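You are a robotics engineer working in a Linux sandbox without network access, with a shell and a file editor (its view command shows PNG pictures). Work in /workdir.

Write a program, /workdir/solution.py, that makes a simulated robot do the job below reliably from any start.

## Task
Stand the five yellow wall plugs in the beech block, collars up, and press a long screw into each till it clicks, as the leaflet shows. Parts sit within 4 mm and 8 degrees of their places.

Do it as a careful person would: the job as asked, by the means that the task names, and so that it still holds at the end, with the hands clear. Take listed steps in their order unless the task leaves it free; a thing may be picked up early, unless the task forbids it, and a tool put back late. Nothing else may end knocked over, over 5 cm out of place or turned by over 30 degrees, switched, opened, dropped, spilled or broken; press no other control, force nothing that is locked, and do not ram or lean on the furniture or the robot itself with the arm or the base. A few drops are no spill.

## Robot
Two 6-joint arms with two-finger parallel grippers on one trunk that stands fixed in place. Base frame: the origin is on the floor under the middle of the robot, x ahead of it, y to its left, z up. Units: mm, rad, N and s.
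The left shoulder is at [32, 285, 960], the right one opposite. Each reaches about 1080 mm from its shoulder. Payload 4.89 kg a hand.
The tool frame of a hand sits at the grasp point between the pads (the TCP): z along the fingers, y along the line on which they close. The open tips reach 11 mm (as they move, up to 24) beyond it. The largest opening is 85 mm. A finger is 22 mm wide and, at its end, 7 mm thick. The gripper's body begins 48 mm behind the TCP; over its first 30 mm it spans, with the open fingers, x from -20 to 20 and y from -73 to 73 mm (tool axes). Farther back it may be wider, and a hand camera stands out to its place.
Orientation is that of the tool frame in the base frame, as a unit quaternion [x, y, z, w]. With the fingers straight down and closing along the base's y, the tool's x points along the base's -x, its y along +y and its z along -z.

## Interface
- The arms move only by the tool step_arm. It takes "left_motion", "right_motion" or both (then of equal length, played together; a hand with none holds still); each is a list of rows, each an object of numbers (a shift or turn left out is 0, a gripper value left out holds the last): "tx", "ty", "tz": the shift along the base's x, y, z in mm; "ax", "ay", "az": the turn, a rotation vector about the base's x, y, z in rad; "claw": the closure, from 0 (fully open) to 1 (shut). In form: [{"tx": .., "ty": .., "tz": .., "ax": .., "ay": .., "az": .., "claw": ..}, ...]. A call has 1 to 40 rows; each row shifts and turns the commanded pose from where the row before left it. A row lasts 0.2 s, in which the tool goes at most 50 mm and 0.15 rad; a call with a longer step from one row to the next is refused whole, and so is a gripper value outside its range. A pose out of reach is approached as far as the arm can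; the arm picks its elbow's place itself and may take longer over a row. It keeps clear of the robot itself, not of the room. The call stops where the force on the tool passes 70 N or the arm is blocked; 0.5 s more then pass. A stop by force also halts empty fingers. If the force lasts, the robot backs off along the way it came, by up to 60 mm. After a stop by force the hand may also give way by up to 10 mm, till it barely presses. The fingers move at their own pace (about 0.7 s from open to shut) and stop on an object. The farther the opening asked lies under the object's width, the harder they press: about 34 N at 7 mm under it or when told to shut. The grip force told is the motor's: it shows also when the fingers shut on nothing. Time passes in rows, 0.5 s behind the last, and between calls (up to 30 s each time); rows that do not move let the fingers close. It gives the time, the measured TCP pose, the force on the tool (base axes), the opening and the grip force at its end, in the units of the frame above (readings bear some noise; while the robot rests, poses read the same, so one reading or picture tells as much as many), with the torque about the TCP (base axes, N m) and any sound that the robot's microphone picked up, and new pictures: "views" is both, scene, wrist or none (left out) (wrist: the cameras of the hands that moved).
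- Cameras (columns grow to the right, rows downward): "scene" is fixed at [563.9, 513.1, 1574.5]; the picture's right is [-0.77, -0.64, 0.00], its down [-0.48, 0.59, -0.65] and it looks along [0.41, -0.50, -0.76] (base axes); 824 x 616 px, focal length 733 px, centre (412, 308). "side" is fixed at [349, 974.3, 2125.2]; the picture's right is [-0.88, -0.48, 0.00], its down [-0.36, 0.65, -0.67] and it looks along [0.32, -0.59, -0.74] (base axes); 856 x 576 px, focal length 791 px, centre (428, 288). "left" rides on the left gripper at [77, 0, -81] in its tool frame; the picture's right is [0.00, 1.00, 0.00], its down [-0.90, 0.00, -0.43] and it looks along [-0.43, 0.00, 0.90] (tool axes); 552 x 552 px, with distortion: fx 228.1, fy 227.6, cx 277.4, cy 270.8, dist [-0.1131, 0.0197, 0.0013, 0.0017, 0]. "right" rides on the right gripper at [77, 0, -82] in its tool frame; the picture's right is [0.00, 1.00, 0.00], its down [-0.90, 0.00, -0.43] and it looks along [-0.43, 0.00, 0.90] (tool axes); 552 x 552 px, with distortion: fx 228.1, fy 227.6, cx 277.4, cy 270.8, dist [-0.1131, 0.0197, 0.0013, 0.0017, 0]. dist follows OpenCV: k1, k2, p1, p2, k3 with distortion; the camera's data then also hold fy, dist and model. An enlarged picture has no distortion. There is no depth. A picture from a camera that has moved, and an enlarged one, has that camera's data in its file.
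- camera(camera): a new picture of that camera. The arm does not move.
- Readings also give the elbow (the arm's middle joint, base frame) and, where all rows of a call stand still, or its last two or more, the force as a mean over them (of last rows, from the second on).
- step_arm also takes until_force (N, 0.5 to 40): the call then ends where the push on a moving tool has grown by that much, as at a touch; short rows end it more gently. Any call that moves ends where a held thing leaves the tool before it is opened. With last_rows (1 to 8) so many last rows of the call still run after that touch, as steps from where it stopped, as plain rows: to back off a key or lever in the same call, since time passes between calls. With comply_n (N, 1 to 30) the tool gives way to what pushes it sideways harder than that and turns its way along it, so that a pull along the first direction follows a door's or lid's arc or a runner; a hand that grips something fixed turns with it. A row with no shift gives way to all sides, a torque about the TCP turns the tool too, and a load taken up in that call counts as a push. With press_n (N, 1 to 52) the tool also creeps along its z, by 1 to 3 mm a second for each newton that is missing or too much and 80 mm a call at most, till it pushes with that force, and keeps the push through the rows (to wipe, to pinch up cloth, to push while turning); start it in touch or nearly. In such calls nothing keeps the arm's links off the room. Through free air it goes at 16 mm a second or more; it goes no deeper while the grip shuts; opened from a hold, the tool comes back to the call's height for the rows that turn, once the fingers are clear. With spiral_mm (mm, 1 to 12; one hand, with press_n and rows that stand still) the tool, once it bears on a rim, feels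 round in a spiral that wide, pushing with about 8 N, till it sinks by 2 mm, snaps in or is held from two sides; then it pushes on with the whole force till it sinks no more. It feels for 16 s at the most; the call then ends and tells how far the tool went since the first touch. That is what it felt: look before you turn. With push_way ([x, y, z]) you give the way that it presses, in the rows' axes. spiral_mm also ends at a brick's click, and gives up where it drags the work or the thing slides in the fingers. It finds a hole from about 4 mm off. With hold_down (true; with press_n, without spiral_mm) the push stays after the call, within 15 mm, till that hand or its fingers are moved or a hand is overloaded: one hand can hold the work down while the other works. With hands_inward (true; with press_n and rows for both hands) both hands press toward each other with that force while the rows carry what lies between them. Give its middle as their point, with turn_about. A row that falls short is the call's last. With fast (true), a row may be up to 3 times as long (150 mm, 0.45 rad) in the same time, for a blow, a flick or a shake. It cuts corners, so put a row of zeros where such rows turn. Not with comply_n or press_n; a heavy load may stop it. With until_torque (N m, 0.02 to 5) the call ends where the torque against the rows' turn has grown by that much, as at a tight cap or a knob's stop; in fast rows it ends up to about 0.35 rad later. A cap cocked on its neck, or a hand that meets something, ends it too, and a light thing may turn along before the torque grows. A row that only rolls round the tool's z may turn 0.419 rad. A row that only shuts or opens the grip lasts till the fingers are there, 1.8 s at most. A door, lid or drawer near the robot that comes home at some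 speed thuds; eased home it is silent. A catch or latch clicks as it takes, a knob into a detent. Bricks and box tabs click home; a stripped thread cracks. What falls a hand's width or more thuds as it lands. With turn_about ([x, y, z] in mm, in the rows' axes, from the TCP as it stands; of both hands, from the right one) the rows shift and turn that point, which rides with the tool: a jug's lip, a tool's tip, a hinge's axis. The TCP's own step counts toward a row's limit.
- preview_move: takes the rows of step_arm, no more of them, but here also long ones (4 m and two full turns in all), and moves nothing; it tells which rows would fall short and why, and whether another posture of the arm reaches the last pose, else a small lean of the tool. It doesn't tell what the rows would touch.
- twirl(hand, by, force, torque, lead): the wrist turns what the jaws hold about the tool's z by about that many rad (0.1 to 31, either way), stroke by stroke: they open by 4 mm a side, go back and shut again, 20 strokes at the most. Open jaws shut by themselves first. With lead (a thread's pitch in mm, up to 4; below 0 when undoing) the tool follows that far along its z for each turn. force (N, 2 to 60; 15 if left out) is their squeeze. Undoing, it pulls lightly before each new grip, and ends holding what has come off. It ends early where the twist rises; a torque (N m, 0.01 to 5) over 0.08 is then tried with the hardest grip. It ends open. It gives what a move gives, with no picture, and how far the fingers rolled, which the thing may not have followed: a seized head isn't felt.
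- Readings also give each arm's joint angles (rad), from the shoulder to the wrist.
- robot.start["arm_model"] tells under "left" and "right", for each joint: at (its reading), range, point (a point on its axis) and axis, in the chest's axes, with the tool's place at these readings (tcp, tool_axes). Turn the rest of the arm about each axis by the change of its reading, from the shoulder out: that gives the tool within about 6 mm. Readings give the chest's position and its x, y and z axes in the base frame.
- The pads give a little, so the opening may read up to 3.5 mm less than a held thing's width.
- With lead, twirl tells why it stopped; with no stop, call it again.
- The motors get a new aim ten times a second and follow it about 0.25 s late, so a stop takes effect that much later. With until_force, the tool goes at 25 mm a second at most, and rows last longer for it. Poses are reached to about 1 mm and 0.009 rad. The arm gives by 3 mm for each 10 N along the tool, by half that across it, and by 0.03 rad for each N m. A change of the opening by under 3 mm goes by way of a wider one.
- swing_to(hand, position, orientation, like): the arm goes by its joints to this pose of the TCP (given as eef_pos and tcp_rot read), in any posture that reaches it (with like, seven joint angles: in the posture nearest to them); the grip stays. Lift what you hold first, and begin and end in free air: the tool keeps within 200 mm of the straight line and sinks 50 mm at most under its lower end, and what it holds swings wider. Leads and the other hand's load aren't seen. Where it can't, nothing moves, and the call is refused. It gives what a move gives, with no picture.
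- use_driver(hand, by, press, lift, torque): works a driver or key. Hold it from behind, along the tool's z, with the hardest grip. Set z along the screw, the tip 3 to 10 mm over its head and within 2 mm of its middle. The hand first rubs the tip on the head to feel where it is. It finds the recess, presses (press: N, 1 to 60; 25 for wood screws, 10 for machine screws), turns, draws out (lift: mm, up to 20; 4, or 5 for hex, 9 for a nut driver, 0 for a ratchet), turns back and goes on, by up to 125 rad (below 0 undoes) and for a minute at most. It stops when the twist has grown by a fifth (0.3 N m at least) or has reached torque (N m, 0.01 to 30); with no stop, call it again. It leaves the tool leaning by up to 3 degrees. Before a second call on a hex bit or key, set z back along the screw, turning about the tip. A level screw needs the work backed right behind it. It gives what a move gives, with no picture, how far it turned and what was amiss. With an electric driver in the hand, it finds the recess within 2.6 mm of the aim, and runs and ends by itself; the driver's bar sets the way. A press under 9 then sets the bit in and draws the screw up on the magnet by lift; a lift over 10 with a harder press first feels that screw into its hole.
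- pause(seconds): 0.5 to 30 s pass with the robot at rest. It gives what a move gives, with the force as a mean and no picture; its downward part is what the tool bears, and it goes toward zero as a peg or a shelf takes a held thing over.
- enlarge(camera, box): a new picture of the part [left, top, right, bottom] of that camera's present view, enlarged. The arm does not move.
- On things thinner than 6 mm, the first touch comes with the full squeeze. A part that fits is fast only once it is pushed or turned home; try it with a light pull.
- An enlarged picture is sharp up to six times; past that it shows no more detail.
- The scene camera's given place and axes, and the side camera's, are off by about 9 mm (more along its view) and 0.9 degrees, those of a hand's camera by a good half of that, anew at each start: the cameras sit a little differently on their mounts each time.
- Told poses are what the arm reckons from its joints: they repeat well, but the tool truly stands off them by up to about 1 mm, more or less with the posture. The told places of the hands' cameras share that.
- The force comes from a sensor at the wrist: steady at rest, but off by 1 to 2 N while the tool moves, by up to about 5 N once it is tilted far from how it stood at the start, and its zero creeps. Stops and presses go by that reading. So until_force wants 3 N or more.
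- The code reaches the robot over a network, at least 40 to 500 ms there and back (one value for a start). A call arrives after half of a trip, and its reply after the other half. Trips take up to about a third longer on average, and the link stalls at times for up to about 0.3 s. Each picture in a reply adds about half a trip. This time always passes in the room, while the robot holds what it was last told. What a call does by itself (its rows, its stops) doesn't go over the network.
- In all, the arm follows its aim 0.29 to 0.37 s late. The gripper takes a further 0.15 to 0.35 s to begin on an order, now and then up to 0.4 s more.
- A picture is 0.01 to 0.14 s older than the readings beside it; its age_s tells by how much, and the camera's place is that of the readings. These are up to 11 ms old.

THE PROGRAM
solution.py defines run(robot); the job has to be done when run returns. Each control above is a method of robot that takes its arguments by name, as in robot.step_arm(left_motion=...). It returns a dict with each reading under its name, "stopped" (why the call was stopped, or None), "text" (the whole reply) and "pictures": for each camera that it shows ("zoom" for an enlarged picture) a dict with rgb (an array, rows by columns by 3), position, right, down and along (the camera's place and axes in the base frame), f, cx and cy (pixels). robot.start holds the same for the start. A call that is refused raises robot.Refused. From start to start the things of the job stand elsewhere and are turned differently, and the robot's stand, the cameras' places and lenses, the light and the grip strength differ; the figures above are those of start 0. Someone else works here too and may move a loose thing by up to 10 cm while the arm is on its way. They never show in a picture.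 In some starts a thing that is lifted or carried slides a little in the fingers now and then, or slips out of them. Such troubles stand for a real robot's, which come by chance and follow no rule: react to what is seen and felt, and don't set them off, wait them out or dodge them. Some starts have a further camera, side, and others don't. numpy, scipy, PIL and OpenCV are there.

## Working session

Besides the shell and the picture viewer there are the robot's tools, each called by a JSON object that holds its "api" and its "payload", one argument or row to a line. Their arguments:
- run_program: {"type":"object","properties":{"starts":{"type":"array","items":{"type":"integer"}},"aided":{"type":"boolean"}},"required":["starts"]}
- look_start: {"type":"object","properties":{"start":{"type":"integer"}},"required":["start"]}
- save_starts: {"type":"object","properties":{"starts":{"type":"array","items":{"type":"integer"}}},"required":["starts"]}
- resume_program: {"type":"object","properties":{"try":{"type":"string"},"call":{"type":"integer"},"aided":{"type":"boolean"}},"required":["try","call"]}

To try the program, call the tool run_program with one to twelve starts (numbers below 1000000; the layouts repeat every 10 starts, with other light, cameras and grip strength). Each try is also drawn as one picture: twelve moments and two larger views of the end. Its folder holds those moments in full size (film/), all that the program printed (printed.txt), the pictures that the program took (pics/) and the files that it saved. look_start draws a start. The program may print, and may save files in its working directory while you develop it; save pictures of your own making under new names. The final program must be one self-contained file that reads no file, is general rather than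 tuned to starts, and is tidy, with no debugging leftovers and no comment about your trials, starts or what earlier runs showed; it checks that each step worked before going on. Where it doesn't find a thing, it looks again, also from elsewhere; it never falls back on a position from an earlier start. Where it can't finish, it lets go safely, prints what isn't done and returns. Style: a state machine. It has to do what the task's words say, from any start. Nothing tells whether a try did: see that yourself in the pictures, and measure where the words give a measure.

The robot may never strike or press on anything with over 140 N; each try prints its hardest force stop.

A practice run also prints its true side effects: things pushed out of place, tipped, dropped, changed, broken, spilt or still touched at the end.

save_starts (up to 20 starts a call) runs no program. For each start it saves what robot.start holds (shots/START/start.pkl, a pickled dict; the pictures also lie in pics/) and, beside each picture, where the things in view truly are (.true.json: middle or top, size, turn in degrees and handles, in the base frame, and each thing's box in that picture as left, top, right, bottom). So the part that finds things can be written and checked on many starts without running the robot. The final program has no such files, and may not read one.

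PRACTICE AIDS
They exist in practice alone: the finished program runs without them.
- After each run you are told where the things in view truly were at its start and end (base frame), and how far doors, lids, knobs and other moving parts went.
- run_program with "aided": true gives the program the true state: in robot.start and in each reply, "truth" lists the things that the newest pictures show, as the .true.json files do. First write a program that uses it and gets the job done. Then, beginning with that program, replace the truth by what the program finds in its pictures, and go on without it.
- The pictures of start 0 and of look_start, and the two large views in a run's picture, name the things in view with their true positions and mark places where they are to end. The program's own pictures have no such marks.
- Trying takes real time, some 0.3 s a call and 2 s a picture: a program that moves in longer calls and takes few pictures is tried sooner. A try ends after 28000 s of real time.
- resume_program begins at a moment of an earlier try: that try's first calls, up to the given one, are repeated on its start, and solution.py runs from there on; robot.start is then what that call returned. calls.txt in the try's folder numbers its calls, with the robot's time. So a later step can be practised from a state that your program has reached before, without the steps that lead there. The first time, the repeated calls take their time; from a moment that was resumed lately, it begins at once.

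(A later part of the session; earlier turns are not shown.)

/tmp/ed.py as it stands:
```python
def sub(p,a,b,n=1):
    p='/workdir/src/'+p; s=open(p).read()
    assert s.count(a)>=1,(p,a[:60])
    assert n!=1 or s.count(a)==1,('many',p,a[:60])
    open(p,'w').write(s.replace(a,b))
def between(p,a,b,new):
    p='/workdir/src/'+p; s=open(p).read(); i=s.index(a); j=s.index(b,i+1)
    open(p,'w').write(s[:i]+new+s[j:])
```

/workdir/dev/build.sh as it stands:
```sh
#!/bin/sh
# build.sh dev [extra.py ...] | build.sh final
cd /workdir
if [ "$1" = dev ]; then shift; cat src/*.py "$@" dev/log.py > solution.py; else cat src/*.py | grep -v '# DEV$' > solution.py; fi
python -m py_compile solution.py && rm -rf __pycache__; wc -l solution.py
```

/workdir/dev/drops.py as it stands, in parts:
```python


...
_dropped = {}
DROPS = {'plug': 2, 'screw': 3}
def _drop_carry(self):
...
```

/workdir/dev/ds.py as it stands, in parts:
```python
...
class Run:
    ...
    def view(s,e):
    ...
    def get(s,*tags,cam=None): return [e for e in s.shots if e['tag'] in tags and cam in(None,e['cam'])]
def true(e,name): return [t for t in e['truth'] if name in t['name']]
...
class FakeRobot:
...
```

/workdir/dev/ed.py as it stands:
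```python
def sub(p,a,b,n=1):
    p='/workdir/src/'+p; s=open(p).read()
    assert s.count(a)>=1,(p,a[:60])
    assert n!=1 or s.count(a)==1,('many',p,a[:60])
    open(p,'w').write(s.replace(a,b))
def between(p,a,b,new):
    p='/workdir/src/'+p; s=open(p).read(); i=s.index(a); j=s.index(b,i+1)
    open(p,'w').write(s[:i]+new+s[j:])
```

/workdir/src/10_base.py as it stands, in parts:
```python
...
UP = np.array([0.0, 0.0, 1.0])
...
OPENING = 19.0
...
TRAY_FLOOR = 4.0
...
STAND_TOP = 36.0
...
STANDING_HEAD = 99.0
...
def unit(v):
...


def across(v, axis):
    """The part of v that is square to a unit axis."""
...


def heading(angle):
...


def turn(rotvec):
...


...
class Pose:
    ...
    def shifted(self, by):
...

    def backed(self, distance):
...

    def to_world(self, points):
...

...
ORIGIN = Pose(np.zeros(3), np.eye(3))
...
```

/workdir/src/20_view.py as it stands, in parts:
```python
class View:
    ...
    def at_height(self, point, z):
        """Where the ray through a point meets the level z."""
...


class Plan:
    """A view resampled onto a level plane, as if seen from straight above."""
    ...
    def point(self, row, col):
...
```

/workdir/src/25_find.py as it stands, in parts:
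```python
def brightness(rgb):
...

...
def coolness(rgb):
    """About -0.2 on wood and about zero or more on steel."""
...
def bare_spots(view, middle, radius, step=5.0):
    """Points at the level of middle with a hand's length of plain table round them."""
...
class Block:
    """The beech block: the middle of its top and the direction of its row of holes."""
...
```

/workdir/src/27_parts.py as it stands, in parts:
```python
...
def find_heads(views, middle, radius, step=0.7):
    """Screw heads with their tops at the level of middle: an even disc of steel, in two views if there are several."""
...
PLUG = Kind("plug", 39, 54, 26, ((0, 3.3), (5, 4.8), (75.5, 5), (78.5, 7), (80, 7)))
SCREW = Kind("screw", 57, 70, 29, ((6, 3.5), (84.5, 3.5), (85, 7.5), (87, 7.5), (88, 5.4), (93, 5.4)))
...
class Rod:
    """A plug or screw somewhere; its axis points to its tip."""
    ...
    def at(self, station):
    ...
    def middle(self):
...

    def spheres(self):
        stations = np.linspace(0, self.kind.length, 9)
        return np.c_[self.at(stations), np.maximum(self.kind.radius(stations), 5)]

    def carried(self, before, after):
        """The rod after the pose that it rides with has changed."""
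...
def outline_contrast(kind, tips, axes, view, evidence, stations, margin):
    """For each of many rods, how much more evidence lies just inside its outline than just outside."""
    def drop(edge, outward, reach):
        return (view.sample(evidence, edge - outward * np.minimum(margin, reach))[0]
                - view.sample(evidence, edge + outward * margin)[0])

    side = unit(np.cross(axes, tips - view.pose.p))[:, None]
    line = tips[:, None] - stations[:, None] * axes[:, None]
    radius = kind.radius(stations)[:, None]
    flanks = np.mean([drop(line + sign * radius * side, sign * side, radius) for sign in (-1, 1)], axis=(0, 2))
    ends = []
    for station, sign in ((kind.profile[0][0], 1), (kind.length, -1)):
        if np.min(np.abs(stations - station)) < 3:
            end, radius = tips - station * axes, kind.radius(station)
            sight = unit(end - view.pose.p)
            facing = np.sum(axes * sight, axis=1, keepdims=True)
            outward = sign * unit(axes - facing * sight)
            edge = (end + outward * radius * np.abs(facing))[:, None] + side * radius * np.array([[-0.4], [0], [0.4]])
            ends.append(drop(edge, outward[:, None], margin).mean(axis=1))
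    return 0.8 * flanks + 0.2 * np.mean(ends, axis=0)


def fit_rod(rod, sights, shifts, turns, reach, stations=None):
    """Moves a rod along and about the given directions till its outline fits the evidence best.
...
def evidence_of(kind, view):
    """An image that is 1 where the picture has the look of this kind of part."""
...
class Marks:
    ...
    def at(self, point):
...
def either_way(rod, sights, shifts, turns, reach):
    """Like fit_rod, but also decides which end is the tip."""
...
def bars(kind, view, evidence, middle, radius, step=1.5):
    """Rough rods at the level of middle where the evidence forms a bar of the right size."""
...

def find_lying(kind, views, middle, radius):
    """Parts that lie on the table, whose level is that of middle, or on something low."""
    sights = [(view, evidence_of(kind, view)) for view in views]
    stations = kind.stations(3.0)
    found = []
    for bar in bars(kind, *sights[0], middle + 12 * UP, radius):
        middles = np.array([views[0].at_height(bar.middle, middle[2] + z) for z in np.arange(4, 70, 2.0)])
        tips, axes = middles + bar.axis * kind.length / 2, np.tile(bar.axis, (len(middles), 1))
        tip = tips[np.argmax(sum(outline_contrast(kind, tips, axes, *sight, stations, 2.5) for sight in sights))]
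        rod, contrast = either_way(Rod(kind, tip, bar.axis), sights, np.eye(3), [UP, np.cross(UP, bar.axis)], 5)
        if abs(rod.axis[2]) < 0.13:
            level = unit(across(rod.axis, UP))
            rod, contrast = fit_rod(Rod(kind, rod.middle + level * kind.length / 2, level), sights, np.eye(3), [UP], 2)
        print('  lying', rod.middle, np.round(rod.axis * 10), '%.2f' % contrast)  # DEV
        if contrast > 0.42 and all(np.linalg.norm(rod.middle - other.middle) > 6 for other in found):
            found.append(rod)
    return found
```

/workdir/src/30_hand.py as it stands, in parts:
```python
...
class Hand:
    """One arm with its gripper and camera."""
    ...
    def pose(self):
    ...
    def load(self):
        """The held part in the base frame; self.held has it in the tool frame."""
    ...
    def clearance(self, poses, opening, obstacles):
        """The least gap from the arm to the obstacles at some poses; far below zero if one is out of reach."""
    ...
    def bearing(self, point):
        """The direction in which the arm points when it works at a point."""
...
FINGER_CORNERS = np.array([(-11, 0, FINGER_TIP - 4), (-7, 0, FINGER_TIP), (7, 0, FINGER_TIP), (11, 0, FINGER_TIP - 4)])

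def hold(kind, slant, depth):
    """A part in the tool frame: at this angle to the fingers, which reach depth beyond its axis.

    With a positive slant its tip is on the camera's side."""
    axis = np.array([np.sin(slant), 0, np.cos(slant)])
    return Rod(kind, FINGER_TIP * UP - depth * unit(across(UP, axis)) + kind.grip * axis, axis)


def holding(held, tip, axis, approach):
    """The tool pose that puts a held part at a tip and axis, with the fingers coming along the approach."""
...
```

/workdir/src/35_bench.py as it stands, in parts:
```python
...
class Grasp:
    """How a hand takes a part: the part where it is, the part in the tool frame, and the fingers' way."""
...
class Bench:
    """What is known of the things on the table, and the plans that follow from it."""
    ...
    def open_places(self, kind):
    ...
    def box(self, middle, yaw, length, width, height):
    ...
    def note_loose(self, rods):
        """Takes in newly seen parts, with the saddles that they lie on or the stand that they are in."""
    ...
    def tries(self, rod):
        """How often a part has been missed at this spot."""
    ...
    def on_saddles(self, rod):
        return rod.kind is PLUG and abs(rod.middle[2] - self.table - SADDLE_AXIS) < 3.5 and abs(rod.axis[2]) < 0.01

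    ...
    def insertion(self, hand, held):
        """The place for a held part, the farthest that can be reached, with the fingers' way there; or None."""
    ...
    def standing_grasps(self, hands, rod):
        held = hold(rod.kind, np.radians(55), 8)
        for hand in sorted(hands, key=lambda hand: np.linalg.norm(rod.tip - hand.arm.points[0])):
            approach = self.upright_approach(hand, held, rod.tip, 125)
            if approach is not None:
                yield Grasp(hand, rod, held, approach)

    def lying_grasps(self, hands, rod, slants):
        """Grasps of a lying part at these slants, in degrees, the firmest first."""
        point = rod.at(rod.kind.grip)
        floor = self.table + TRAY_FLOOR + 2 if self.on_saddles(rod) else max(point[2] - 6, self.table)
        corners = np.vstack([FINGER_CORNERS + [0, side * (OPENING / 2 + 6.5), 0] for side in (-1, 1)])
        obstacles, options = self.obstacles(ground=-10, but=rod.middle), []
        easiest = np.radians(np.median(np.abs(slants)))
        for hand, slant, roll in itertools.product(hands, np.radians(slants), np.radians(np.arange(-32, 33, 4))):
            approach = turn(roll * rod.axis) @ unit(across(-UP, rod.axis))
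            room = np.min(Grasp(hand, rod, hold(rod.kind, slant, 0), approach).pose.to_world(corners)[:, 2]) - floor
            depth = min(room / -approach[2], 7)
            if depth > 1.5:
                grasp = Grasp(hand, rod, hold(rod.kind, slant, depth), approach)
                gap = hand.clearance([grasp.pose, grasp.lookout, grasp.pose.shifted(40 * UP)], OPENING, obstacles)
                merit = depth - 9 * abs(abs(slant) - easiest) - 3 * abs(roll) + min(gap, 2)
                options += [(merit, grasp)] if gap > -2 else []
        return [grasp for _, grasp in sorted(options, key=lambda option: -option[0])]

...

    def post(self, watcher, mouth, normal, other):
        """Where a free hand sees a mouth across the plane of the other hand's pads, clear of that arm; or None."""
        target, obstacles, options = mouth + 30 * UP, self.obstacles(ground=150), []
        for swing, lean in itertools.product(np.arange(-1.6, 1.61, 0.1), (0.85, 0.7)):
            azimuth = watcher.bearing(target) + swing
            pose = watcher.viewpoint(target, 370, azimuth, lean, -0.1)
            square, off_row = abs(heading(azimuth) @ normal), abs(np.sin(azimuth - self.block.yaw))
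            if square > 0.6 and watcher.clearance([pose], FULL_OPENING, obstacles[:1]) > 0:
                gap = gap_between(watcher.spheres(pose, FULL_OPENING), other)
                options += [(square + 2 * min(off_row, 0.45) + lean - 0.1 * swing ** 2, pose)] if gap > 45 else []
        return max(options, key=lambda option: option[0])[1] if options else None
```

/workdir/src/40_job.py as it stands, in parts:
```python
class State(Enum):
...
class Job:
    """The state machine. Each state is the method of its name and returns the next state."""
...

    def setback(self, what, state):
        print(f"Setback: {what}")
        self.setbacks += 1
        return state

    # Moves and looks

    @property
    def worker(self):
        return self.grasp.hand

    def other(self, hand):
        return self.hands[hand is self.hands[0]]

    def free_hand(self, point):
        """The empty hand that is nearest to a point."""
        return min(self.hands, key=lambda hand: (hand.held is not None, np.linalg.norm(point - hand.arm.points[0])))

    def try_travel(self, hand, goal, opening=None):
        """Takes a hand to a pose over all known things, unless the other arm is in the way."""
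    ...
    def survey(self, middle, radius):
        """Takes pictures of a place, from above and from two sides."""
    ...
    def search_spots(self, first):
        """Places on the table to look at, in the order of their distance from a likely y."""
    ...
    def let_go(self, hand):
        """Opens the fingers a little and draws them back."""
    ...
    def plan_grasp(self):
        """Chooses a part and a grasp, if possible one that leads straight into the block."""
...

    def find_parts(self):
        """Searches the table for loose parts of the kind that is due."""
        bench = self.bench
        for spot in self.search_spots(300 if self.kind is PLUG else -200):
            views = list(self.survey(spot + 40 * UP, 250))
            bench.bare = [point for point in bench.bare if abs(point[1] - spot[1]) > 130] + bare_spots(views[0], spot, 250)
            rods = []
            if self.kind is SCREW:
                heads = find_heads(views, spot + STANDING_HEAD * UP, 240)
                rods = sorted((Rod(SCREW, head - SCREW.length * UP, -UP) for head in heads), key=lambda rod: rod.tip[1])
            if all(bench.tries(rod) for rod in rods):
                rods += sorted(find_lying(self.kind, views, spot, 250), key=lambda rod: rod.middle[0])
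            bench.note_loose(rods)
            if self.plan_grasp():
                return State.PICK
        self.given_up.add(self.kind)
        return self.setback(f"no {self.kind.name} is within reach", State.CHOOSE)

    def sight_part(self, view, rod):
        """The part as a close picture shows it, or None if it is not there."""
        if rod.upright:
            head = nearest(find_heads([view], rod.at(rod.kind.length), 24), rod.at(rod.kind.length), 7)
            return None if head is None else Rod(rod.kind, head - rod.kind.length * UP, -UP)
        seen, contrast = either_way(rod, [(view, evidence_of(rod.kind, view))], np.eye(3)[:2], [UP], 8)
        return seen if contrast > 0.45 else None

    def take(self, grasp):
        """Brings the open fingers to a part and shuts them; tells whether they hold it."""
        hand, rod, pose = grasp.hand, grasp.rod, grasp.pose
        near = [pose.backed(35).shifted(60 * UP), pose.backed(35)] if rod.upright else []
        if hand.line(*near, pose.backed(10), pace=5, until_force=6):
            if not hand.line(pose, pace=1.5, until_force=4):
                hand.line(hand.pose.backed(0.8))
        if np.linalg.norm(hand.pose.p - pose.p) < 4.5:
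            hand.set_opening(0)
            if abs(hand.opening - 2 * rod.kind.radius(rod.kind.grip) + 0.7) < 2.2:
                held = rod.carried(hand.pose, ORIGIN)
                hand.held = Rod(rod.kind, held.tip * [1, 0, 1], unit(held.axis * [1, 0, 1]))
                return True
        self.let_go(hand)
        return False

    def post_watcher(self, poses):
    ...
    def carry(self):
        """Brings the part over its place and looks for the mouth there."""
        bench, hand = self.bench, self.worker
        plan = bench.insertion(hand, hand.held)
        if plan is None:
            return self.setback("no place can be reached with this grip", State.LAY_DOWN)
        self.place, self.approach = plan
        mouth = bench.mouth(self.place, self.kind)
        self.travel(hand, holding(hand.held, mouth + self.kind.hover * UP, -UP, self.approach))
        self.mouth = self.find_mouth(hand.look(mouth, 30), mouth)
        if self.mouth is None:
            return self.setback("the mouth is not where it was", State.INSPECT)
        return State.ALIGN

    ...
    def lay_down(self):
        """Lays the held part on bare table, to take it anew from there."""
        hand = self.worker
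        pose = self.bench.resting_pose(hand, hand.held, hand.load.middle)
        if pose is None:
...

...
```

View /workdir/pics/a.png

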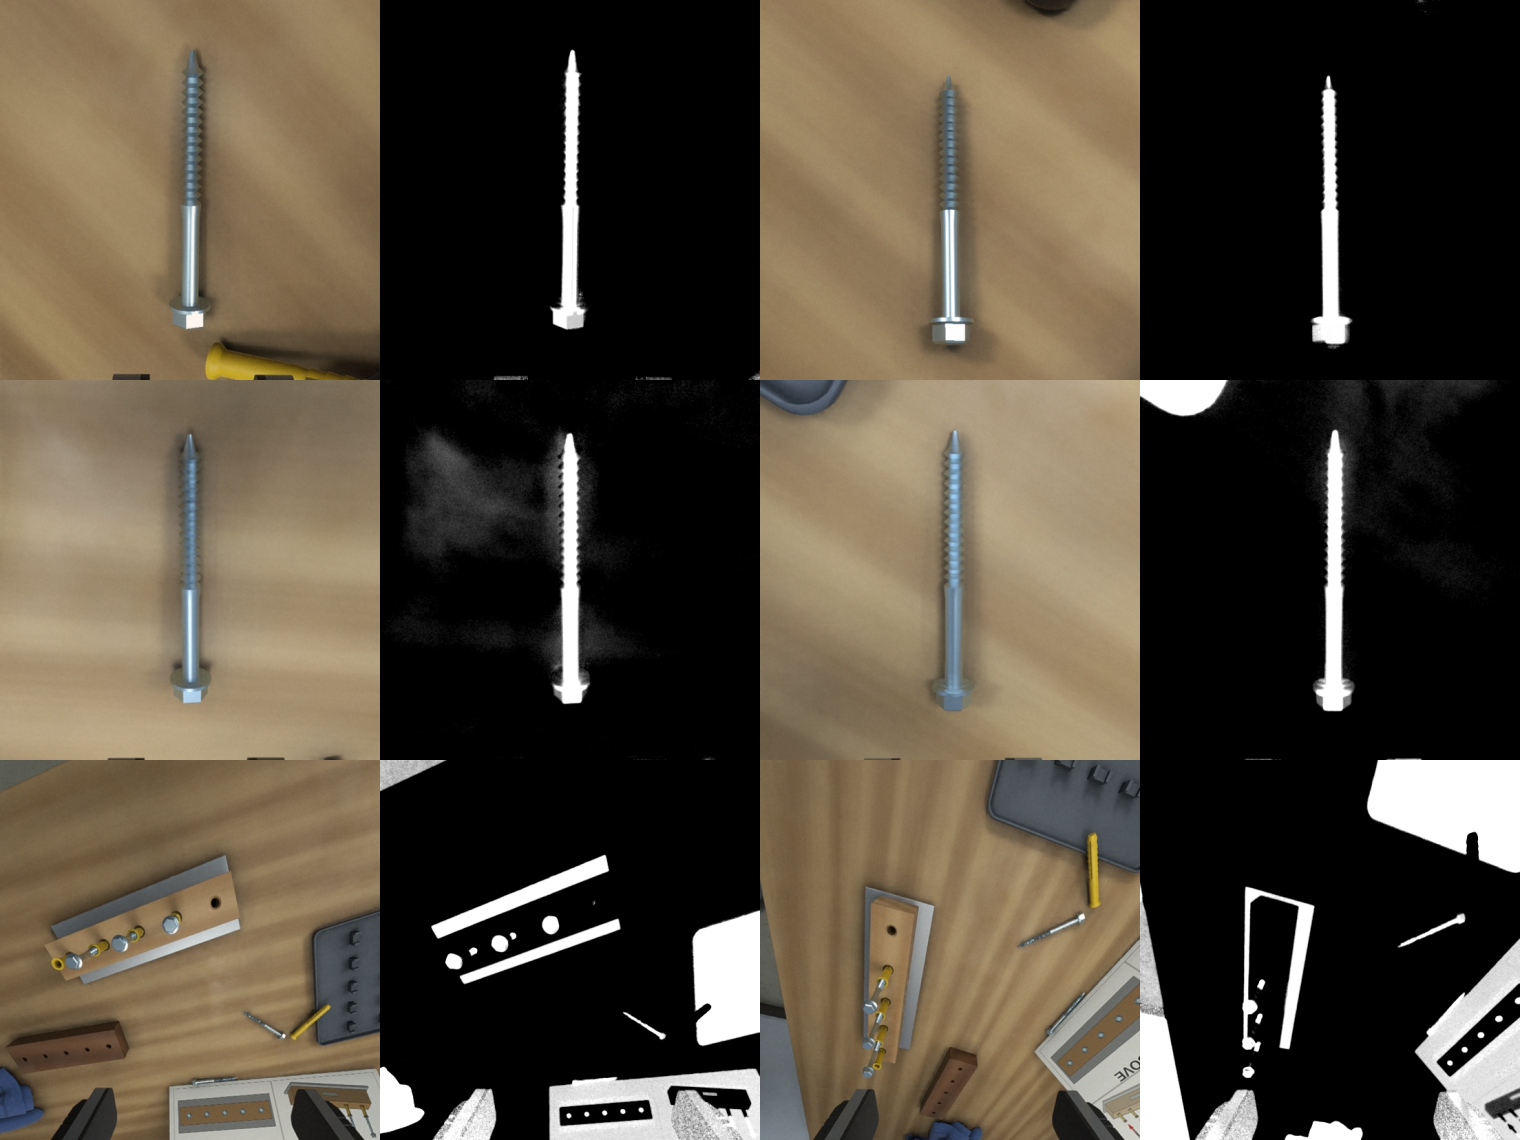

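```bash
cd /workdir && python - <<'E'
exec(open('/workdir/dev/ed.py').read())
sub('27_parts.py','''    flanks = np.mean([drop(line + sign * radius * side, sign * side, radius) for sign in (-1, 1)], axis=(0, 2))
''','''    flanks = np.mean([drop(line + sign * radius * side, sign * side, radius) for sign in (-1, 1)], axis=2)
''')
sub('27_parts.py',"return 0.8 * flanks + 0.2 * np.mean(ends, axis=0)","return 0.5 * flanks.mean(axis=0) + 0.3 * flanks.min(axis=0) + 0.2 * np.mean(ends, axis=0)")
between('27_parts.py','def find_lying(','    return found','''def find_lying(kind, views, middle, radius, least):
    """Parts that lie on the table, whose level is that of middle, or on something low."""
    sights = [(view, evidence_of(kind, view)) for view in views]
    heights, slopes = (grid.ravel() for grid in np.meshgrid(np.arange(4, 70, 2.0), np.arange(-6, 7) * 0.07))
    found = []
    for bar in bars(kind, *sights[0], middle + 12 * UP, radius):
        axes = unit(bar.axis + slopes[:, None] * unit(views[0].pose.p - bar.middle))
        tips = np.array([views[0].at_height(bar.middle, middle[2] + z) for z in heights]) + axes * kind.length / 2
        best = np.argmax(sum(outline_contrast(kind, tips, axes, *sight, kind.stations(3.0), 2.5) for sight in sights))
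        rod, contrast = either_way(Rod(kind, tips[best], axes[best]), sights, np.eye(3), [UP, np.cross(UP, bar.axis)], 5)
        if abs(rod.axis[2]) < 0.1:
            level = unit(across(rod.axis, UP))
            rod, contrast = fit_rod(Rod(kind, rod.middle + level * kind.length / 2, level), sights, np.eye(3), [UP], 2)
        print('  lying', rod.middle, np.round(rod.axis * 100), '%.2f' % contrast)  # DEV
        if contrast > least and all(np.linalg.norm(rod.middle - other.middle) > 6 for other in found):
            found.append(rod)
''')
sub('27_parts.py','''def find_lying(''','''def find_standing(views, middle, radius):
    """Screws that stand in the brown stand on the table, whose level is that of middle."""
    rods = []
    for head in find_heads(views, middle + STANDING_HEAD * UP, radius):
        foot = head - (STANDING_HEAD - STAND_TOP) * UP
        if all(np.median(coolness(Plan(view, foot, 12, 1.0).image)) < -0.04 for view in views):
            rods.append(Rod(SCREW, head - SCREW.length * UP, -UP))
    return sorted(rods, key=lambda rod: rod.tip[1])


def find_lying(''')
sub('27_parts.py','''    def spheres(self):''','''    @property
    def level(self):
        return abs(self.axis[2]) < 0.01

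    def spheres(self):''')
sub('30_hand.py','''def hold(kind, slant, depth):
    """A part in the tool frame: at this angle to the fingers, which reach depth beyond its axis.
''','''def hold(kind, slant, depth, station):
    """A part in the tool frame: at this angle to the fingers, which reach depth beyond its axis at a station.
''')
sub('30_hand.py',"+ kind.grip * axis, axis)","+ station * axis, axis)")
sub('35_bench.py',"< 3.5 and abs(rod.axis[2]) < 0.01","< 3 and rod.level")
sub('35_bench.py',"held = hold(rod.kind, np.radians(55), 8)","held = hold(rod.kind, np.radians(55), 8, rod.kind.grip)")
between('35_bench.py','    def lying_grasps(','    def post(','''    def lying_grasps(self, hands, rod, slants, station):
        """Grasps of a lying part at these slants, in degrees, the firmest first."""
        lowest = min(rod.at(np.array([0, rod.kind.length]))[:, 2])
        floor = self.table + TRAY_FLOOR + 2 if self.on_saddles(rod) else max(lowest - 7.5, self.table - 1)
        corners = np.vstack([FINGER_CORNERS + [0, side * (OPENING / 2 + 6.5), 0] for side in (-1, 1)])
        obstacles, options = self.obstacles(ground=-10, but=rod.middle), []
        easiest = np.radians(np.median(np.abs(slants)))
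        for hand, slant, roll in itertools.product(hands, np.radians(slants), np.radians(np.arange(-32, 33, 4))):
            approach = turn(roll * rod.axis) @ unit(across(-UP, rod.axis))
            touching = Grasp(hand, rod, hold(rod.kind, slant, 0, station), approach).pose
            depth = min((np.min(touching.to_world(corners)[:, 2]) - floor) / -approach[2], 7)
            if depth > 1.5:
                grasp = Grasp(hand, rod, hold(rod.kind, slant, depth, station), approach)
                gap = hand.clearance([grasp.pose, grasp.lookout, grasp.pose.shifted(40 * UP)], OPENING, obstacles)
                merit = depth - 9 * abs(abs(slant) - easiest) - 3 * abs(roll) + min(gap, 2)
                options += [(merit, grasp)] if gap > -2 else []
        return [grasp for _, grasp in sorted(options, key=lambda option: -option[0])]

    def grasp_for_block(self, hands, rod):
        """A grasp with which a part can go straight into the block, or None."""
        grasps = []
        if rod.upright:
            grasps = self.standing_grasps(hands, rod)
        elif rod.level and self.tries(rod) < 1 + self.on_saddles(rod):
            grasps = self.lying_grasps(hands, rod, (55, 60, 65), rod.kind.grip)[:12]
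        return next((grasp for grasp in grasps if self.insertion(grasp.hand, grasp.held)), None)

    def grasp_to_move(self, hands, rod):
        """A grasp with which a lying part can be laid somewhere handier, or None.

        A part that leans on something is taken by its lower half; each miss moves the grip elsewhere."""
        slants = [side * slant for side in (1, -1) for slant in range(50, 131, 10)]
        stations = sorted(rod.kind.length * np.array([0.5, 0.25, 0.72]), key=lambda s: round(rod.at(s)[2], 1))
        for station in [] if rod.upright else np.roll(stations, -self.tries(rod)):
            for grasp in self.lying_grasps(hands, rod, slants, station)[:12]:
                if self.resting_pose(hands, grasp.hand, grasp.held, rod.middle):
                    return grasp
        return None

    def resting_pose(self, hands, hand, held, near):
        """A tool pose that lays a held part on bare table, from where it can go into the block; or None."""
        obstacles, again = self.obstacles(ground=-10, but=near), hold(held.kind, np.radians(60), 3, held.kind.grip)
        takers = [taker for taker in hands if self.insertion(taker, again)]
        spots = [spot for spot in self.bare if min(box.gap(np.array([[*spot, 70]])) for box in obstacles[1:]) > 0]
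        for spot, taker in itertools.product(sorted(spots, key=lambda spot: np.linalg.norm(spot - near))[:120], takers):
            for swing in np.radians([0, 45, -45, 90, -90]):
                axes = [heading(taker.bearing(spot) + swing + error) for error in (0, -0.2, 0.2)]
                down, *ups = (holding(rod, spot + 6 * UP + axis * held.kind.grip, axis, -UP)
                              for rod, axis in zip((held, again, again), axes))
                if (hand.clearance([down, down.shifted(50 * UP)], OPENING, obstacles) > 0
                        and taker.clearance(ups + [up.backed(110) for up in ups], OPENING, obstacles) > 0):
                    return down
        return None

''')
between('40_job.py','    def find_parts(','    def sight_part(','''    def find_parts(self):
        """Searches the table for loose parts of the kind that is due."""
        bench = self.bench
        for spot in self.search_spots(300 if self.kind is PLUG else -200):
            views = list(self.survey(spot + 40 * UP, 250))
            bench.bare = [point for point in bench.bare if abs(point[1] - spot[1]) > 130] + bare_spots(views[0], spot, 250)
            rods = find_standing(views, spot, 240) if self.kind is SCREW else []
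            if all(bench.tries(rod) for rod in rods):
                lying = sorted(find_lying(self.kind, views, spot, 250, 0.36), key=lambda rod: rod.middle[0])
                rods += [rod for rod in lying if bench.on_saddles(rod)]
                rods += filter(None, [self.examine(rod) for rod in lying if not bench.on_saddles(rod)])
            bench.note_loose(rods)
            if self.plan_grasp():
                return State.PICK
        self.given_up.add(self.kind)
        return self.setback(f"no {self.kind.name} is within reach", State.CHOOSE)

    def examine(self, rod):
        """A stray part as close pictures show it, or None if they do not."""
        views = list(self.survey(rod.middle, 75))
        found = find_lying(rod.kind, views, across(rod.middle, UP) + self.bench.table * UP, 60, 0.45)
        close = [other for other in found if np.linalg.norm(other.middle - rod.middle) < 20]
        return min(close, key=lambda other: np.linalg.norm(other.middle - rod.middle), default=None)

''')
sub('40_job.py',"pose = self.bench.resting_pose(hand, hand.held, hand.load.middle)","pose = self.bench.resting_pose(self.hands, hand, hand.held, hand.load.middle)")
sub('40_job.py','''        self.let_go(hand)
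        return State.FIND_PARTS
''','''        self.let_go(hand)
        return self.setback(f"the {self.kind.name} needs a new grip", State.FIND_PARTS)
''')
sub('40_job.py','''return self.setback("no place can be reached with this grip", State.LAY_DOWN)''','''return State.LAY_DOWN''')
E
cat > /tmp/a.py <<'E'
exec(open('dev/ds.py').read())
import builtins,time
L=[]
def print(*a): L.append(a)
P=builtins.print
for path,lim in (('012_start3',440),('012_start7',400),('012_start9',300),('011_start6',999),('011_start5',999),('011_start8',999)):
    r=Run('runs/'+path); es=r.get('find_parts'); seen=set()
    for i in range(0,len(es),3):
        e=es[i]; vs=[r.view(x) for x in es[i:i+3]]
        table=e['block'][0][2]-58; v=vs[0]; c=v.pose.p+v.pose.R[:,2]; c=v.at_height(c,table+40)
        ray=v.pose.R@np.r_[(v.size/2-v.centre)/v.focal,1]; c=v.at_height(v.pose.p+ray,table+40)
        spot=np.array([860,min((-230,40,310,560),key=lambda y:abs(y-c[1])),table])
        first_screw=[x['n'] for x in r.get('find_parts') if r.view(x).pose.p[1]<0 and any(t['centre'][2]>790 for t in true(x,'yellow'))]
        kind=SCREW if e['n']>={'012_start3':236,'012_start7':225,'012_start9':219}.get(path,100) else PLUG
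        T=[t for x in es[i:i+3] for t in true(x,'yellow' if kind is PLUG else 'frame screw')]
        out=[]
        if kind is SCREW:
            st=find_standing(vs,spot,240); out.append('standing %d/%d'%(len(st),len(find_heads(vs,spot+99*UP,240))))
            if st: P(path,e['n'],*out); continue
        L.clear(); t0=time.time(); find_lying(kind,vs,spot,250,0.36)
        for _,m,ax,cn in L:
            t=min(T,key=lambda t:np.linalg.norm(m-t['centre'])) if T else None
            if t and np.linalg.norm(m-t['centre'])<12 and t['tilt']>60: out.append('T%s dz%.1f %d/%d'%(cn,m[2]-t['centre'][2],round(np.degrees(np.arcsin(abs(ax[2])/100))),abs(t['tilt']-90)))
            elif float(cn)>0.3: out.append('F%s'%cn)
        P(path,e['n'],kind.name,spot[1],'%.0fs'%(time.time()-t0),' | '.join(out))
E
timeout 550 python /tmp/a.py
```

```text
012_start3 31 plug 310.0 3s T0.58 dz0.0 0/0 | T0.58 dz-0.1 0/0 | T0.61 dz0.0 0/0 | T0.57 dz-0.5 0/0 | T0.54 dz-0.6 0/0
012_start3 55 plug 310.0 3s T0.66 dz0.0 0/1 | T0.58 dz0.7 0/0 | T0.58 dz0.9 0/0 | T0.55 dz0.2 0/0 | T0.53 dz0.5 0/0
012_start3 96 plug 310.0 2s T0.65 dz-0.1 0/1 | T0.55 dz0.0 0/0 | T0.55 dz0.4 0/0 | T0.55 dz-1.5 12/11
012_start3 149 plug 310.0 1s T0.67 dz-0.6 0/1 | T0.54 dz-1.3 12/11
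012_start3 176 plug 310.0 1s T0.54 dz-1.6 11/11
012_start3 189 plug 310.0 1s T0.54 dz-1.2 12/11
012_start3 195 plug 40.0 3s T0.58 dz-0.7 12/11
012_start3 207 plug 310.0 1s T0.54 dz-1.6 11/11
012_start3 213 plug 40.0 3s T0.57 dz-0.5 12/11
012_start3 219 plug 560.0 0s 
012_start3 226 plug -230.0 2s F0.35 | F0.31 | F0.40
012_start3 238 standing 5/5
012_start3 261 standing 4/4
012_start3 303 standing 2/2
012_start3 347 screw -230.0 6s standing 0/0 | F0.34
012_start3 354 screw 40.0 6s standing 0/1 | T0.51 dz-0.9 6/3
012_start3 364 screw -230.0 6s standing 0/0 | F0.34
012_start3 371 screw 40.0 6s standing 0/0 | T0.48 dz1.1 0/3
012_start3 390 screw -230.0 6s standing 0/0 | F0.34
012_start3 397 screw 40.0 6s standing 0/3 | T0.52 dz1.3 11/3 | T0.26 dz2.6 0/3
012_start3 407 screw -230.0 6s standing 0/0 | F0.32
012_start3 414 screw 40.0 6s standing 0/1 | T0.57 dz1.1 0/3
012_start7 31 plug 310.0 3s T0.55 dz-1.0 0/0 | T0.57 dz-0.9 0/0 | T0.54 dz-1.0 0/0 | T0.59 dz-0.3 0/0 | T0.58 dz-0.8 0/0
012_start7 55 plug 310.0 3s T0.58 dz-1.4 0/0 | T0.58 dz-1.9 0/0 | T0.58 dz0.1 0/9 | T0.56 dz-1.8 0/0 | T0.56 dz-1.5 0/0
012_start7 96 plug 310.0 3s T0.54 dz-1.7 0/0 | T0.58 dz0.4 0/9 | T0.58 dz-0.8 0/0 | T0.49 dz-0.2 0/2
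012_start7 132 plug 310.0 2s T0.65 dz-1.4 0/1 | T0.61 dz-0.9 6/9 | T0.50 dz-1.4 0/2
012_start7 169 plug 310.0 1s T0.65 dz-1.2 0/1 | T0.48 dz-1.3 0/2
012_start7 196 plug 310.0 1s T0.48 dz-1.2 0/2
012_start7 202 plug 40.0 5s T0.56 dz-1.2 0/2
012_start7 208 plug 560.0 0s 
012_start7 215 plug -230.0 5s 
012_start7 227 standing 1/5
012_start7 250 standing 1/4
012_start7 292 standing 1/2
012_start7 337 screw -230.0 6s standing 0/0 | T0.37 dz-1.5 0/3
012_start7 344 screw 40.0 6s standing 0/0 | T0.43 dz-1.9 0/3 | F0.35 | T0.31 dz-0.9 0/3
012_start7 363 screw -230.0 6s standing 0/0 | T0.37 dz-1.5 0/3
012_start7 370 screw 40.0 6s standing 0/0 | T0.46 dz-1.3 0/3 | F0.33 | T0.31 dz-0.8 0/3
012_start7 388 screw -230.0 6s standing 0/0 | T0.37 dz-0.7 0/3
012_start7 395 screw 40.0 7s standing 0/0 | T0.59 dz0.1 0/3 | F0.34 | T0.31 dz-0.2 0/3
012_start9 31 plug 310.0 4s T0.56 dz-1.4 0/0 | T0.55 dz-1.4 0/0 | T0.62 dz-0.7 0/0 | T0.58 dz-0.9 0/0 | T0.60 dz-1.1 0/0
012_start9 54 plug 310.0 4s T0.57 dz-1.9 0/0 | T0.55 dz-2.0 0/0 | T0.60 dz-1.3 0/0 | T0.55 dz-0.8 6/11 | T0.55 dz-1.0 0/0
012_start9 95 plug 310.0 3s T0.54 dz-1.7 0/0 | T0.58 dz-0.5 6/11 | T0.56 dz-1.2 0/0 | T0.57 dz-0.7 0/1
012_start9 127 plug 310.0 2s T0.57 dz-1.2 0/0 | T0.58 dz-0.0 10/11 | T0.56 dz-1.3 0/1
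012_start9 144 plug 310.0 2s T0.67 dz-1.0 0/1 | T0.57 dz-0.4 10/11 | T0.55 dz-0.7 0/1
012_start9 176 plug 310.0 2s T0.57 dz0.7 6/11 | T0.56 dz-0.4 0/1 | F0.31
012_start9 189 plug 310.0 2s T0.57 dz-0.2 9/11 | T0.55 dz-1.4 0/1 | F0.32
012_start9 195 plug 40.0 5s T0.52 dz-1.5 12/11 | F0.31
012_start9 201 plug 560.0 0s 
012_start9 208 plug -230.0 0s 
012_start9 222 standing 5/5
012_start9 246 standing 4/4
011_start6 31 plug 310.0 4s T0.61 dz-1.1 0/0 | T0.60 dz-1.1 0/0 | T0.64 dz-1.3 0/0 | T0.54 dz-2.9 0/0 | T0.56 dz1.0 8/0
011_start6 133 standing 5/5
011_start5 31 plug 310.0 4s T0.54 dz0.7 0/0 | T0.58 dz1.0 0/0 | T0.52 dz0.1 0/0 | T0.55 dz0.7 0/0 | T0.57 dz0.4 0/0
011_start5 133 standing 5/5
011_start8 32 plug 310.0 4s T0.62 dz0.2 0/0 | T0.60 dz-0.5 0/0 | T0.56 dz-1.0 0/0 | T0.58 dz-0.5 0/0 | T0.57 dz-0.3 0/0
011_start8 135 standing 5/5
```

```bash
cd /workdir && cat > /tmp/a.py <<'E'
exec(open('dev/ds.py').read())
for path in ('012_start3','012_start7','012_start9','011_start6','011_start5','011_start8','010_start1','010_start2'):
    r=Run('runs/'+path); es=r.get('find_parts'); T=[];F=[]
    for i in range(3,min(len(es),60),3):
        e=es[i]; 
        if len(es[i:i+3])<3: break
        vs=[r.view(x) for x in es[i:i+3]]
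        table=e['block'][0][2]-58; v=vs[0]
        ray=v.pose.R@np.r_[(v.size/2-v.centre)/v.focal,1]; c=v.at_height(v.pose.p+ray,table+40)
        spot=np.array([860,min((-230,40,310,560),key=lambda y:abs(y-c[1])),table])
        for head in find_heads(vs,spot+99*UP,240):
            foot=head-63*UP
            x=max(np.median(brightness(Plan(v,foot,12,1.0).image))-np.median(brightness(v.rgb)) for v in vs)
            y=np.median([np.median(brightness(Plan(v,foot,12,1.0).image))-np.median(brightness(v.rgb)) for v in vs])
            (T if head[0]<960 and head[1]<0 else F).append((x,y))
    print(path,'T',np.max(T,axis=0) if T else None,'F',np.array(F).T if F else None)
E
timeout 550 python /tmp/a.py
cat > /tmp/b.py <<'E'
exec(open('dev/ds.py').read())
import time
r=Run('runs/012_start7'); hands=[Hand(FakeRobot(r),h) for h in('left','right')]
b=Bench(); b.block=Block(np.array([890,67,798.]),np.radians(151)); b.contents=[PLUG]*4+[None]
b.bare=[np.array([x,y,740.]) for x in range(670,1000,30) for y in range(-300,520,30) if not(x>770 and y>140) and not(x>760 and y<-50)]
for x,y,a in ((759,450,63),(1026,102,127),(1028,-36,13),(1028,-36,100),(951,-123,162),(650,100,0),(650,100,180),(620,300,90),(700,-200,45),(1000,170,0),(1000,170,180),(1040,170,90),(800,560,0),(760,-450,90)):
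    ax=heading(np.radians(a)); rod=Rod(PLUG,np.array([x,y,746.])+40*ax,ax); b.loose=[rod]; t0=time.time()
    g=b.grasp_for_block(hands,rod); how='direct'
    if not g: g=b.grasp_to_move(hands,rod); how='move'
    s=''
    if g and how=='move':
        p=b.resting_pose(hands,g.hand,g.held,rod.middle); laid=g.held.carried(ORIGIN,p); laid.axis=unit(across(laid.axis,UP)); b.loose=[laid]
        s='%s then %s'%(laid.middle, b.grasp_for_block(hands,laid) is not None)
    print(x,y,a,g and (how,g.hand.name,np.degrees(np.arctan2(g.held.axis[0],g.held.axis[2])).round()),s,'%.1fs'%(time.time()-t0))
E
timeout 550 python /tmp/b.py
```

```text
012_start3 T [-0.05 -0.11] F [[0.48 0.48 0.5  0.48 0.46]
 [0.47 0.47 0.48 0.46 0.44]]
012_start7 T [-0.01 -0.02] F None
012_start9 T [-0.07 -0.09] F None
011_start6 T [-0.12 -0.14] F None
011_start5 T [-0.09 -0.1 ] F None
011_start8 T [-0.17 -0.19] F None
010_start1 T [-0.01 -0.07] F None
010_start2 T [-0.08 -0.1 ] F None
759 450 63 ('direct', 'left', np.float64(60.0))  0.1s
1026 102 127 ('move', 'left', np.float64(120.0)) [790.32 -30.95 746.  ] then True 0.5s
1028 -36 13 None  0.3s
1028 -36 100 None  0.3s
951 -123 162 ('move', 'right', np.float64(100.0)) [819.61 -29.08 746.  ] then True 0.5s
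650 100 0 ('direct', 'left', np.float64(60.0))  0.1s
650 100 180 ('direct', 'left', np.float64(60.0))  0.1s
620 300 90 ('direct', 'left', np.float64(60.0))  0.1s
700 -200 45 ('direct', 'left', np.float64(60.0))  0.1s
1000 170 0 ('move', 'left', np.float64(-70.0)) [759.   240.07 746.  ] then True 0.4s
1000 170 180 ('move', 'left', np.float64(110.0)) [759.25 239.34 746.  ] then True 0.4s
1040 170 90 None  0.3s
800 560 0 ('direct', 'left', np.float64(60.0))  0.1s
760 -450 90 ('move', 'right', np.float64(110.0)) [ 759.31 -299.28  746.  ] then True 0.5s
```

```bash
cd /workdir && python - <<'E'
exec(open('/workdir/dev/ed.py').read())
between('27_parts.py','def find_standing(','def find_lying(','''def find_standing(views, middle, radius):
    """Screws in the dark stand on the table, whose level is that of middle; printed heads have paper under them."""
    rods = []
    for head in find_heads(views, middle + STANDING_HEAD * UP, radius):
        foot = head - (STANDING_HEAD - STAND_TOP) * UP
        glare = [np.median(brightness(Plan(view, foot, 12, 1.0).image)) - np.median(brightness(view.rgb)) for view in views]
        if np.median(glare) < 0.25:
            rods.append(Rod(SCREW, head - SCREW.length * UP, -UP))
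    return sorted(rods, key=lambda rod: rod.tip[1])


''')
sub('40_job.py','''250, 0.36), key=lambda rod: rod.middle[0])
                rods += [rod for rod in lying if bench.on_saddles(rod)]
                rods += filter(None, [self.examine(rod) for rod in lying if not bench.on_saddles(rod)])
''','''250, 0.33), key=lambda rod: rod.middle[0])
                plain = [bench.on_saddles(rod) and not bench.tries(rod) for rod in lying]
                rods += filter(None, [rod if sure else self.examine(rod) for rod, sure in zip(lying, plain)])
''')
E
sed -i "s/DROPS = {'plug': 2, 'screw': 3}/DROPS = {'plug': 2, 'screw': 1}/" dev/drops.py
cat > dev/moves.py <<'E'


# ---- dev: wrong beliefs, as if things had been moved ----
_mrng = np.random.default_rng()
_moved = {}
def _jolt():
    return heading(_mrng.uniform(0, 6.3)) * _mrng.uniform(15, 60)
_carry2, _pick2 = Job.carry, Job.pick
def _move_carry(self):
    key = ('block', self.kind.name)
    if key not in _moved and len(self.bench.open_places(self.kind)) == 2:
        _moved[key] = 1; d = _jolt(); b = self.bench.block
        self.bench.block = Block(b.middle + d, b.yaw + _mrng.uniform(-0.2, 0.2)); print('  MOVED block', -d)
    return _carry2(self)
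def _move_pick(self):
    key = ('parts', self.kind.name)
    if key not in _moved and len(self.bench.open_places(self.kind)) == 3:
        _moved[key] = 1; d = _jolt() * [1, 1, 0]; d[0] = -abs(d[0])
        for rod in self.bench.loose: rod.tip = rod.tip + d
        for box in self.bench.saddles + self.bench.stand: box.pose.p = box.pose.p + d
        print('  MOVED parts', -d)
    return _pick2(self)
Job.carry, Job.pick = _move_carry, _move_pick
E
dev/build.sh dev dev/drops.py dev/moves.py
```

```text
1590 solution.py
```

{"api": "run_program", "payload": {
  "starts": [11,12,14],
  "aided": true
}}

```text
start 11: the program ran to its end; ended at 1037 s after 395 calls; force stops 0; side effects: none; picture: runs/013_start11/film.png
truly, at the start (base frame, mm): beech plug block middle [815.0, 102.0, 769.0], turned -145.0 degrees; yellow wall plug middle [869.0, 360.0, 759.0], turned -1.0 degrees; yellow wall plug middle [907.0, 360.0, 759.0], turned -1.0 degrees; yellow wall plug middle [945.0, 360.0, 759.0], turned -1.0 degrees; yellow wall plug middle [983.0, 360.0, 759.0], turned -1.0 degrees; yellow wall plug middle [1021.0, 360.0, 759.0], turned -1.0 degrees; long frame screw middle [894.0, -98.0, 793.0], turned -97.0 degrees; long frame screw middle [888.0, -136.0, 793.0], turned -74.0 degrees; long frame screw middle [885.0, -175.0, 793.0], turned -51.0 degrees; long frame screw middle [880.0, -215.0, 793.0], turned -28.0 degrees; long frame screw middle [873.0, -255.0, 793.0], turned -5.0 degrees; brown screw stand middle [884.0, -176.0, 758.0], turned -97.0 degrees; grey plug tray middle [946.0, 360.0, 749.0], turned -90.0 degrees
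truly, at the end (base frame, mm): beech plug block middle [815.0, 102.0, 769.0], turned -145.0 degrees; yellow wall plug middle [942.0, 164.0, 746.0], turned 37.0 degrees; yellow wall plug middle [896.0, 160.0, 796.0], turned 2.0 degrees; yellow wall plug middle [990.0, 291.0, 755.0], turned -8.0 degrees; yellow wall plug middle [855.0, 131.0, 796.0], turned -8.0 degrees; yellow wall plug middle [814.0, 102.0, 796.0], turned -25.0 degrees; long frame screw middle [894.0, -96.0, 792.0], turned -97.0 degrees; long frame screw middle [814.0, 102.0, 854.0], turned -110.0 degrees; long frame screw middle [855.0, 131.0, 854.0], turned -21.0 degrees; long frame screw middle [896.0, 160.0, 854.0], turned 0.0 degrees; long frame screw middle [892.0, 23.0, 746.0], turned 93.0 degrees
Setback: the fingers did not get the plug | Setback: no plug is within reach | Setback: the screw is not where it was | Setback: the screw left the fingers | Setback: the mouth is not where it was | Not done: 2 of the plugs and 2 of the screws are not in place.

start 12: the program crashed; ended at 1282 s after 489 calls; force stops 0; side effects: none; picture: runs/013_start12/film.png
truly, at the start (base frame, mm): beech plug block middle [843.0, 137.0, 769.0], turned -5.0 degrees; yellow wall plug middle [868.0, 365.0, 759.0], turned 6.0 degrees; yellow wall plug middle [906.0, 370.0, 759.0], turned 6.0 degrees; yellow wall plug middle [943.0, 374.0, 759.0], turned 6.0 degrees; yellow wall plug middle [981.0, 379.0, 759.0], turned 6.0 degrees; yellow wall plug middle [1019.0, 384.0, 759.0], turned 6.0 degrees; long frame screw middle [907.0, -89.0, 793.0], turned -100.0 degrees; long frame screw middle [900.0, -127.0, 793.0], turned -77.0 degrees; long frame screw middle [895.0, -166.0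, 793.0], turned -54.0 degrees; long frame screw middle [888.0, -205.0, 793.0], turned -31.0 degrees; long frame screw middle [879.0, -245.0, 793.0], turned -8.0 degrees; brown screw stand middle [894.0, -167.0, 758.0], turned -100.0 degrees; grey plug tray middle [944.0, 374.0, 749.0], turned -83.0 degrees
truly, at the end (base frame, mm): beech plug block middle [843.0, 137.0, 769.0], turned -5.0 degrees; yellow wall plug middle [743.0, 147.0, 796.0], turned 12.0 degrees; yellow wall plug middle [793.0, 142.0, 796.0], turned 8.0 degrees; yellow wall plug middle [943.0, 128.0, 796.0], turned -15.0 degrees; yellow wall plug middle [893.0, 133.0, 796.0], turned -49.0 degrees; yellow wall plug middle [843.0, 138.0, 796.0], turned -37.0 degrees; long frame screw middle [793.0, 142.0, 854.0], turned -79.0 degrees; long frame screw middle [843.0, 137.0, 854.0], turned -104.0 degrees; long frame screw middle [893.0, 133.0, 854.0], turned -84.0 degrees; long frame screw middle [943.0, 128.0, 854.0], turned -7.0 degrees; long frame screw middle [1034.0, -41.0, 746.0], turned -4.0 degrees; brown screw stand middle [890.0, -166.0, 758.0], turned -101.0 degrees; frame fixings leaflet middle [1205.0, 184.0, 873.0], turned -81.0 degrees; blue shorts middle [982.0, -409.0, 772.0], its own corners (two of the hem, then the upper outer ends) [[946.0, -448.0, 741.0], [1062.0, -422.0, 741.0], [1016.0, -374.0, 744.0], [984.0, -351.0, 741.0]], the middle of its top edge [1011.0, -305.0, 760.0], 23% lying open
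Setback: the fingers did not get the plug | Setback: the fingers did not get the plug | Setback: the plug needs a new grip | Setback: forced drop | Setback: the screw is not where it was | Setback: the mouth is not where it was
Traceback (most recent call last):
  File "solution.py", line 1582, in run
    try: _run(rec)
         ~~~~^^^^^
  File "solution.py", line 1491, in run
    Job(robot).run()
    ~~~~~~~~~~~~~~^^
  File "solution.py", line 1090, in run
    state = getattr(self, state.name.lower())()
  File "solution.py", line 1570, in g
    r = f(self)
  File "solution.py", line 1286, in find_parts
    rods += filter(None, [rod if sure else self.examine(rod) for rod, sure in zip(lying, plain)])
                                           ~~~~~~~~~~~~^^^^^
  File "solution.py", line 1295, in examine
    views = list(self.survey(rod.middle, 75))
  File "solution.py", line 1156, in survey
    yield self.look_from(hand, middle, radius, 370, swing, lean)
          ~~~~~~~~~~~~~~^^^^^^^^^^^^^^^^^^^^^^^^^^^^^^^^^^^^^^^^
  File "solution.py", line 1150, in look_from
    return hand.look(middle, radius)
           ~~~~~~~~~^^^^^^^^^^^^^^^^
  File "solution.py", line 801, in look
    return View(self.robot.enlarge(camera=self.name, box=box)["pictures"]["zoom"], self.correction)
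                ~~~~~~~~~~~~~~~~~~^^^^^^^^^^^^^^^^^^^^^^^^^^^
  File "solution.py", line 1552, in g
    if s.n > 750 or _tm.time() - s.t0 > 1500: raise RuntimeError('dev cap')
                                              ^^^^^^^^^^^^^^^^^^^^^^^^^^^^^
RuntimeError: dev cap

start 14: the program ran to its end; ended at 1283 s after 474 calls; force stops 0; side effects: none; picture: runs/013_start14/film.png
truly, at the start (base frame, mm): beech plug block middle [890.0, 67.0, 769.0], turned 151.0 degrees; yellow wall plug middle [869.0, 310.0, 759.0], turned -1.0 degrees; yellow wall plug middle [907.0, 310.0, 759.0], turned -1.0 degrees; yellow wall plug middle [945.0, 310.0, 759.0], turned -1.0 degrees; yellow wall plug middle [983.0, 310.0, 759.0], turned -1.0 degrees; yellow wall plug middle [1021.0, 310.0, 759.0], turned -1.0 degrees; long frame screw middle [849.0, -137.0, 793.0], turned -75.0 degrees; long frame screw middle [858.0, -175.0, 793.0], turned -52.0 degrees; long frame screw middle [870.0, -212.0, 793.0], turned -29.0 degrees; long frame screw middle [881.0, -251.0, 793.0], turned -6.0 degrees; long frame screw middle [889.0, -290.0, 793.0], turned 17.0 degrees; brown screw stand middle [870.0, -213.0, 758.0], turned -75.0 degrees
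truly, at the end (base frame, mm): beech plug block middle [890.0, 67.0, 769.0], turned 151.0 degrees; yellow wall plug middle [847.0, 91.0, 796.0], turned 9.0 degrees; yellow wall plug middle [978.0, 19.0, 796.0], turned -42.0 degrees; yellow wall plug middle [803.0, 115.0, 796.0], turned -141.0 degrees; yellow wall plug middle [935.0, 43.0, 796.0], turned -1.0 degrees; yellow wall plug middle [891.0, 67.0, 796.0], turned -27.0 degrees; long frame screw middle [846.0, 91.0, 854.0], turned -62.0 degrees; long frame screw middle [891.0, 67.0, 854.0], turned -43.0 degrees; long frame screw middle [934.0, 43.0, 854.0], turned -31.0 degrees; long frame screw middle [978.0, 19.0, 854.0], turned -3.0 degrees; long frame screw middle [960.0, -246.0, 746.0], turned 54.0 degrees
Setback: forced drop | Setback: the screw is not where it was | Setback: the mouth is not where it was | Setback: the screw is not where it was | Setback: no screw is within reach | Not done: 0 of the plugs and 1 of the screws are not in place.
```

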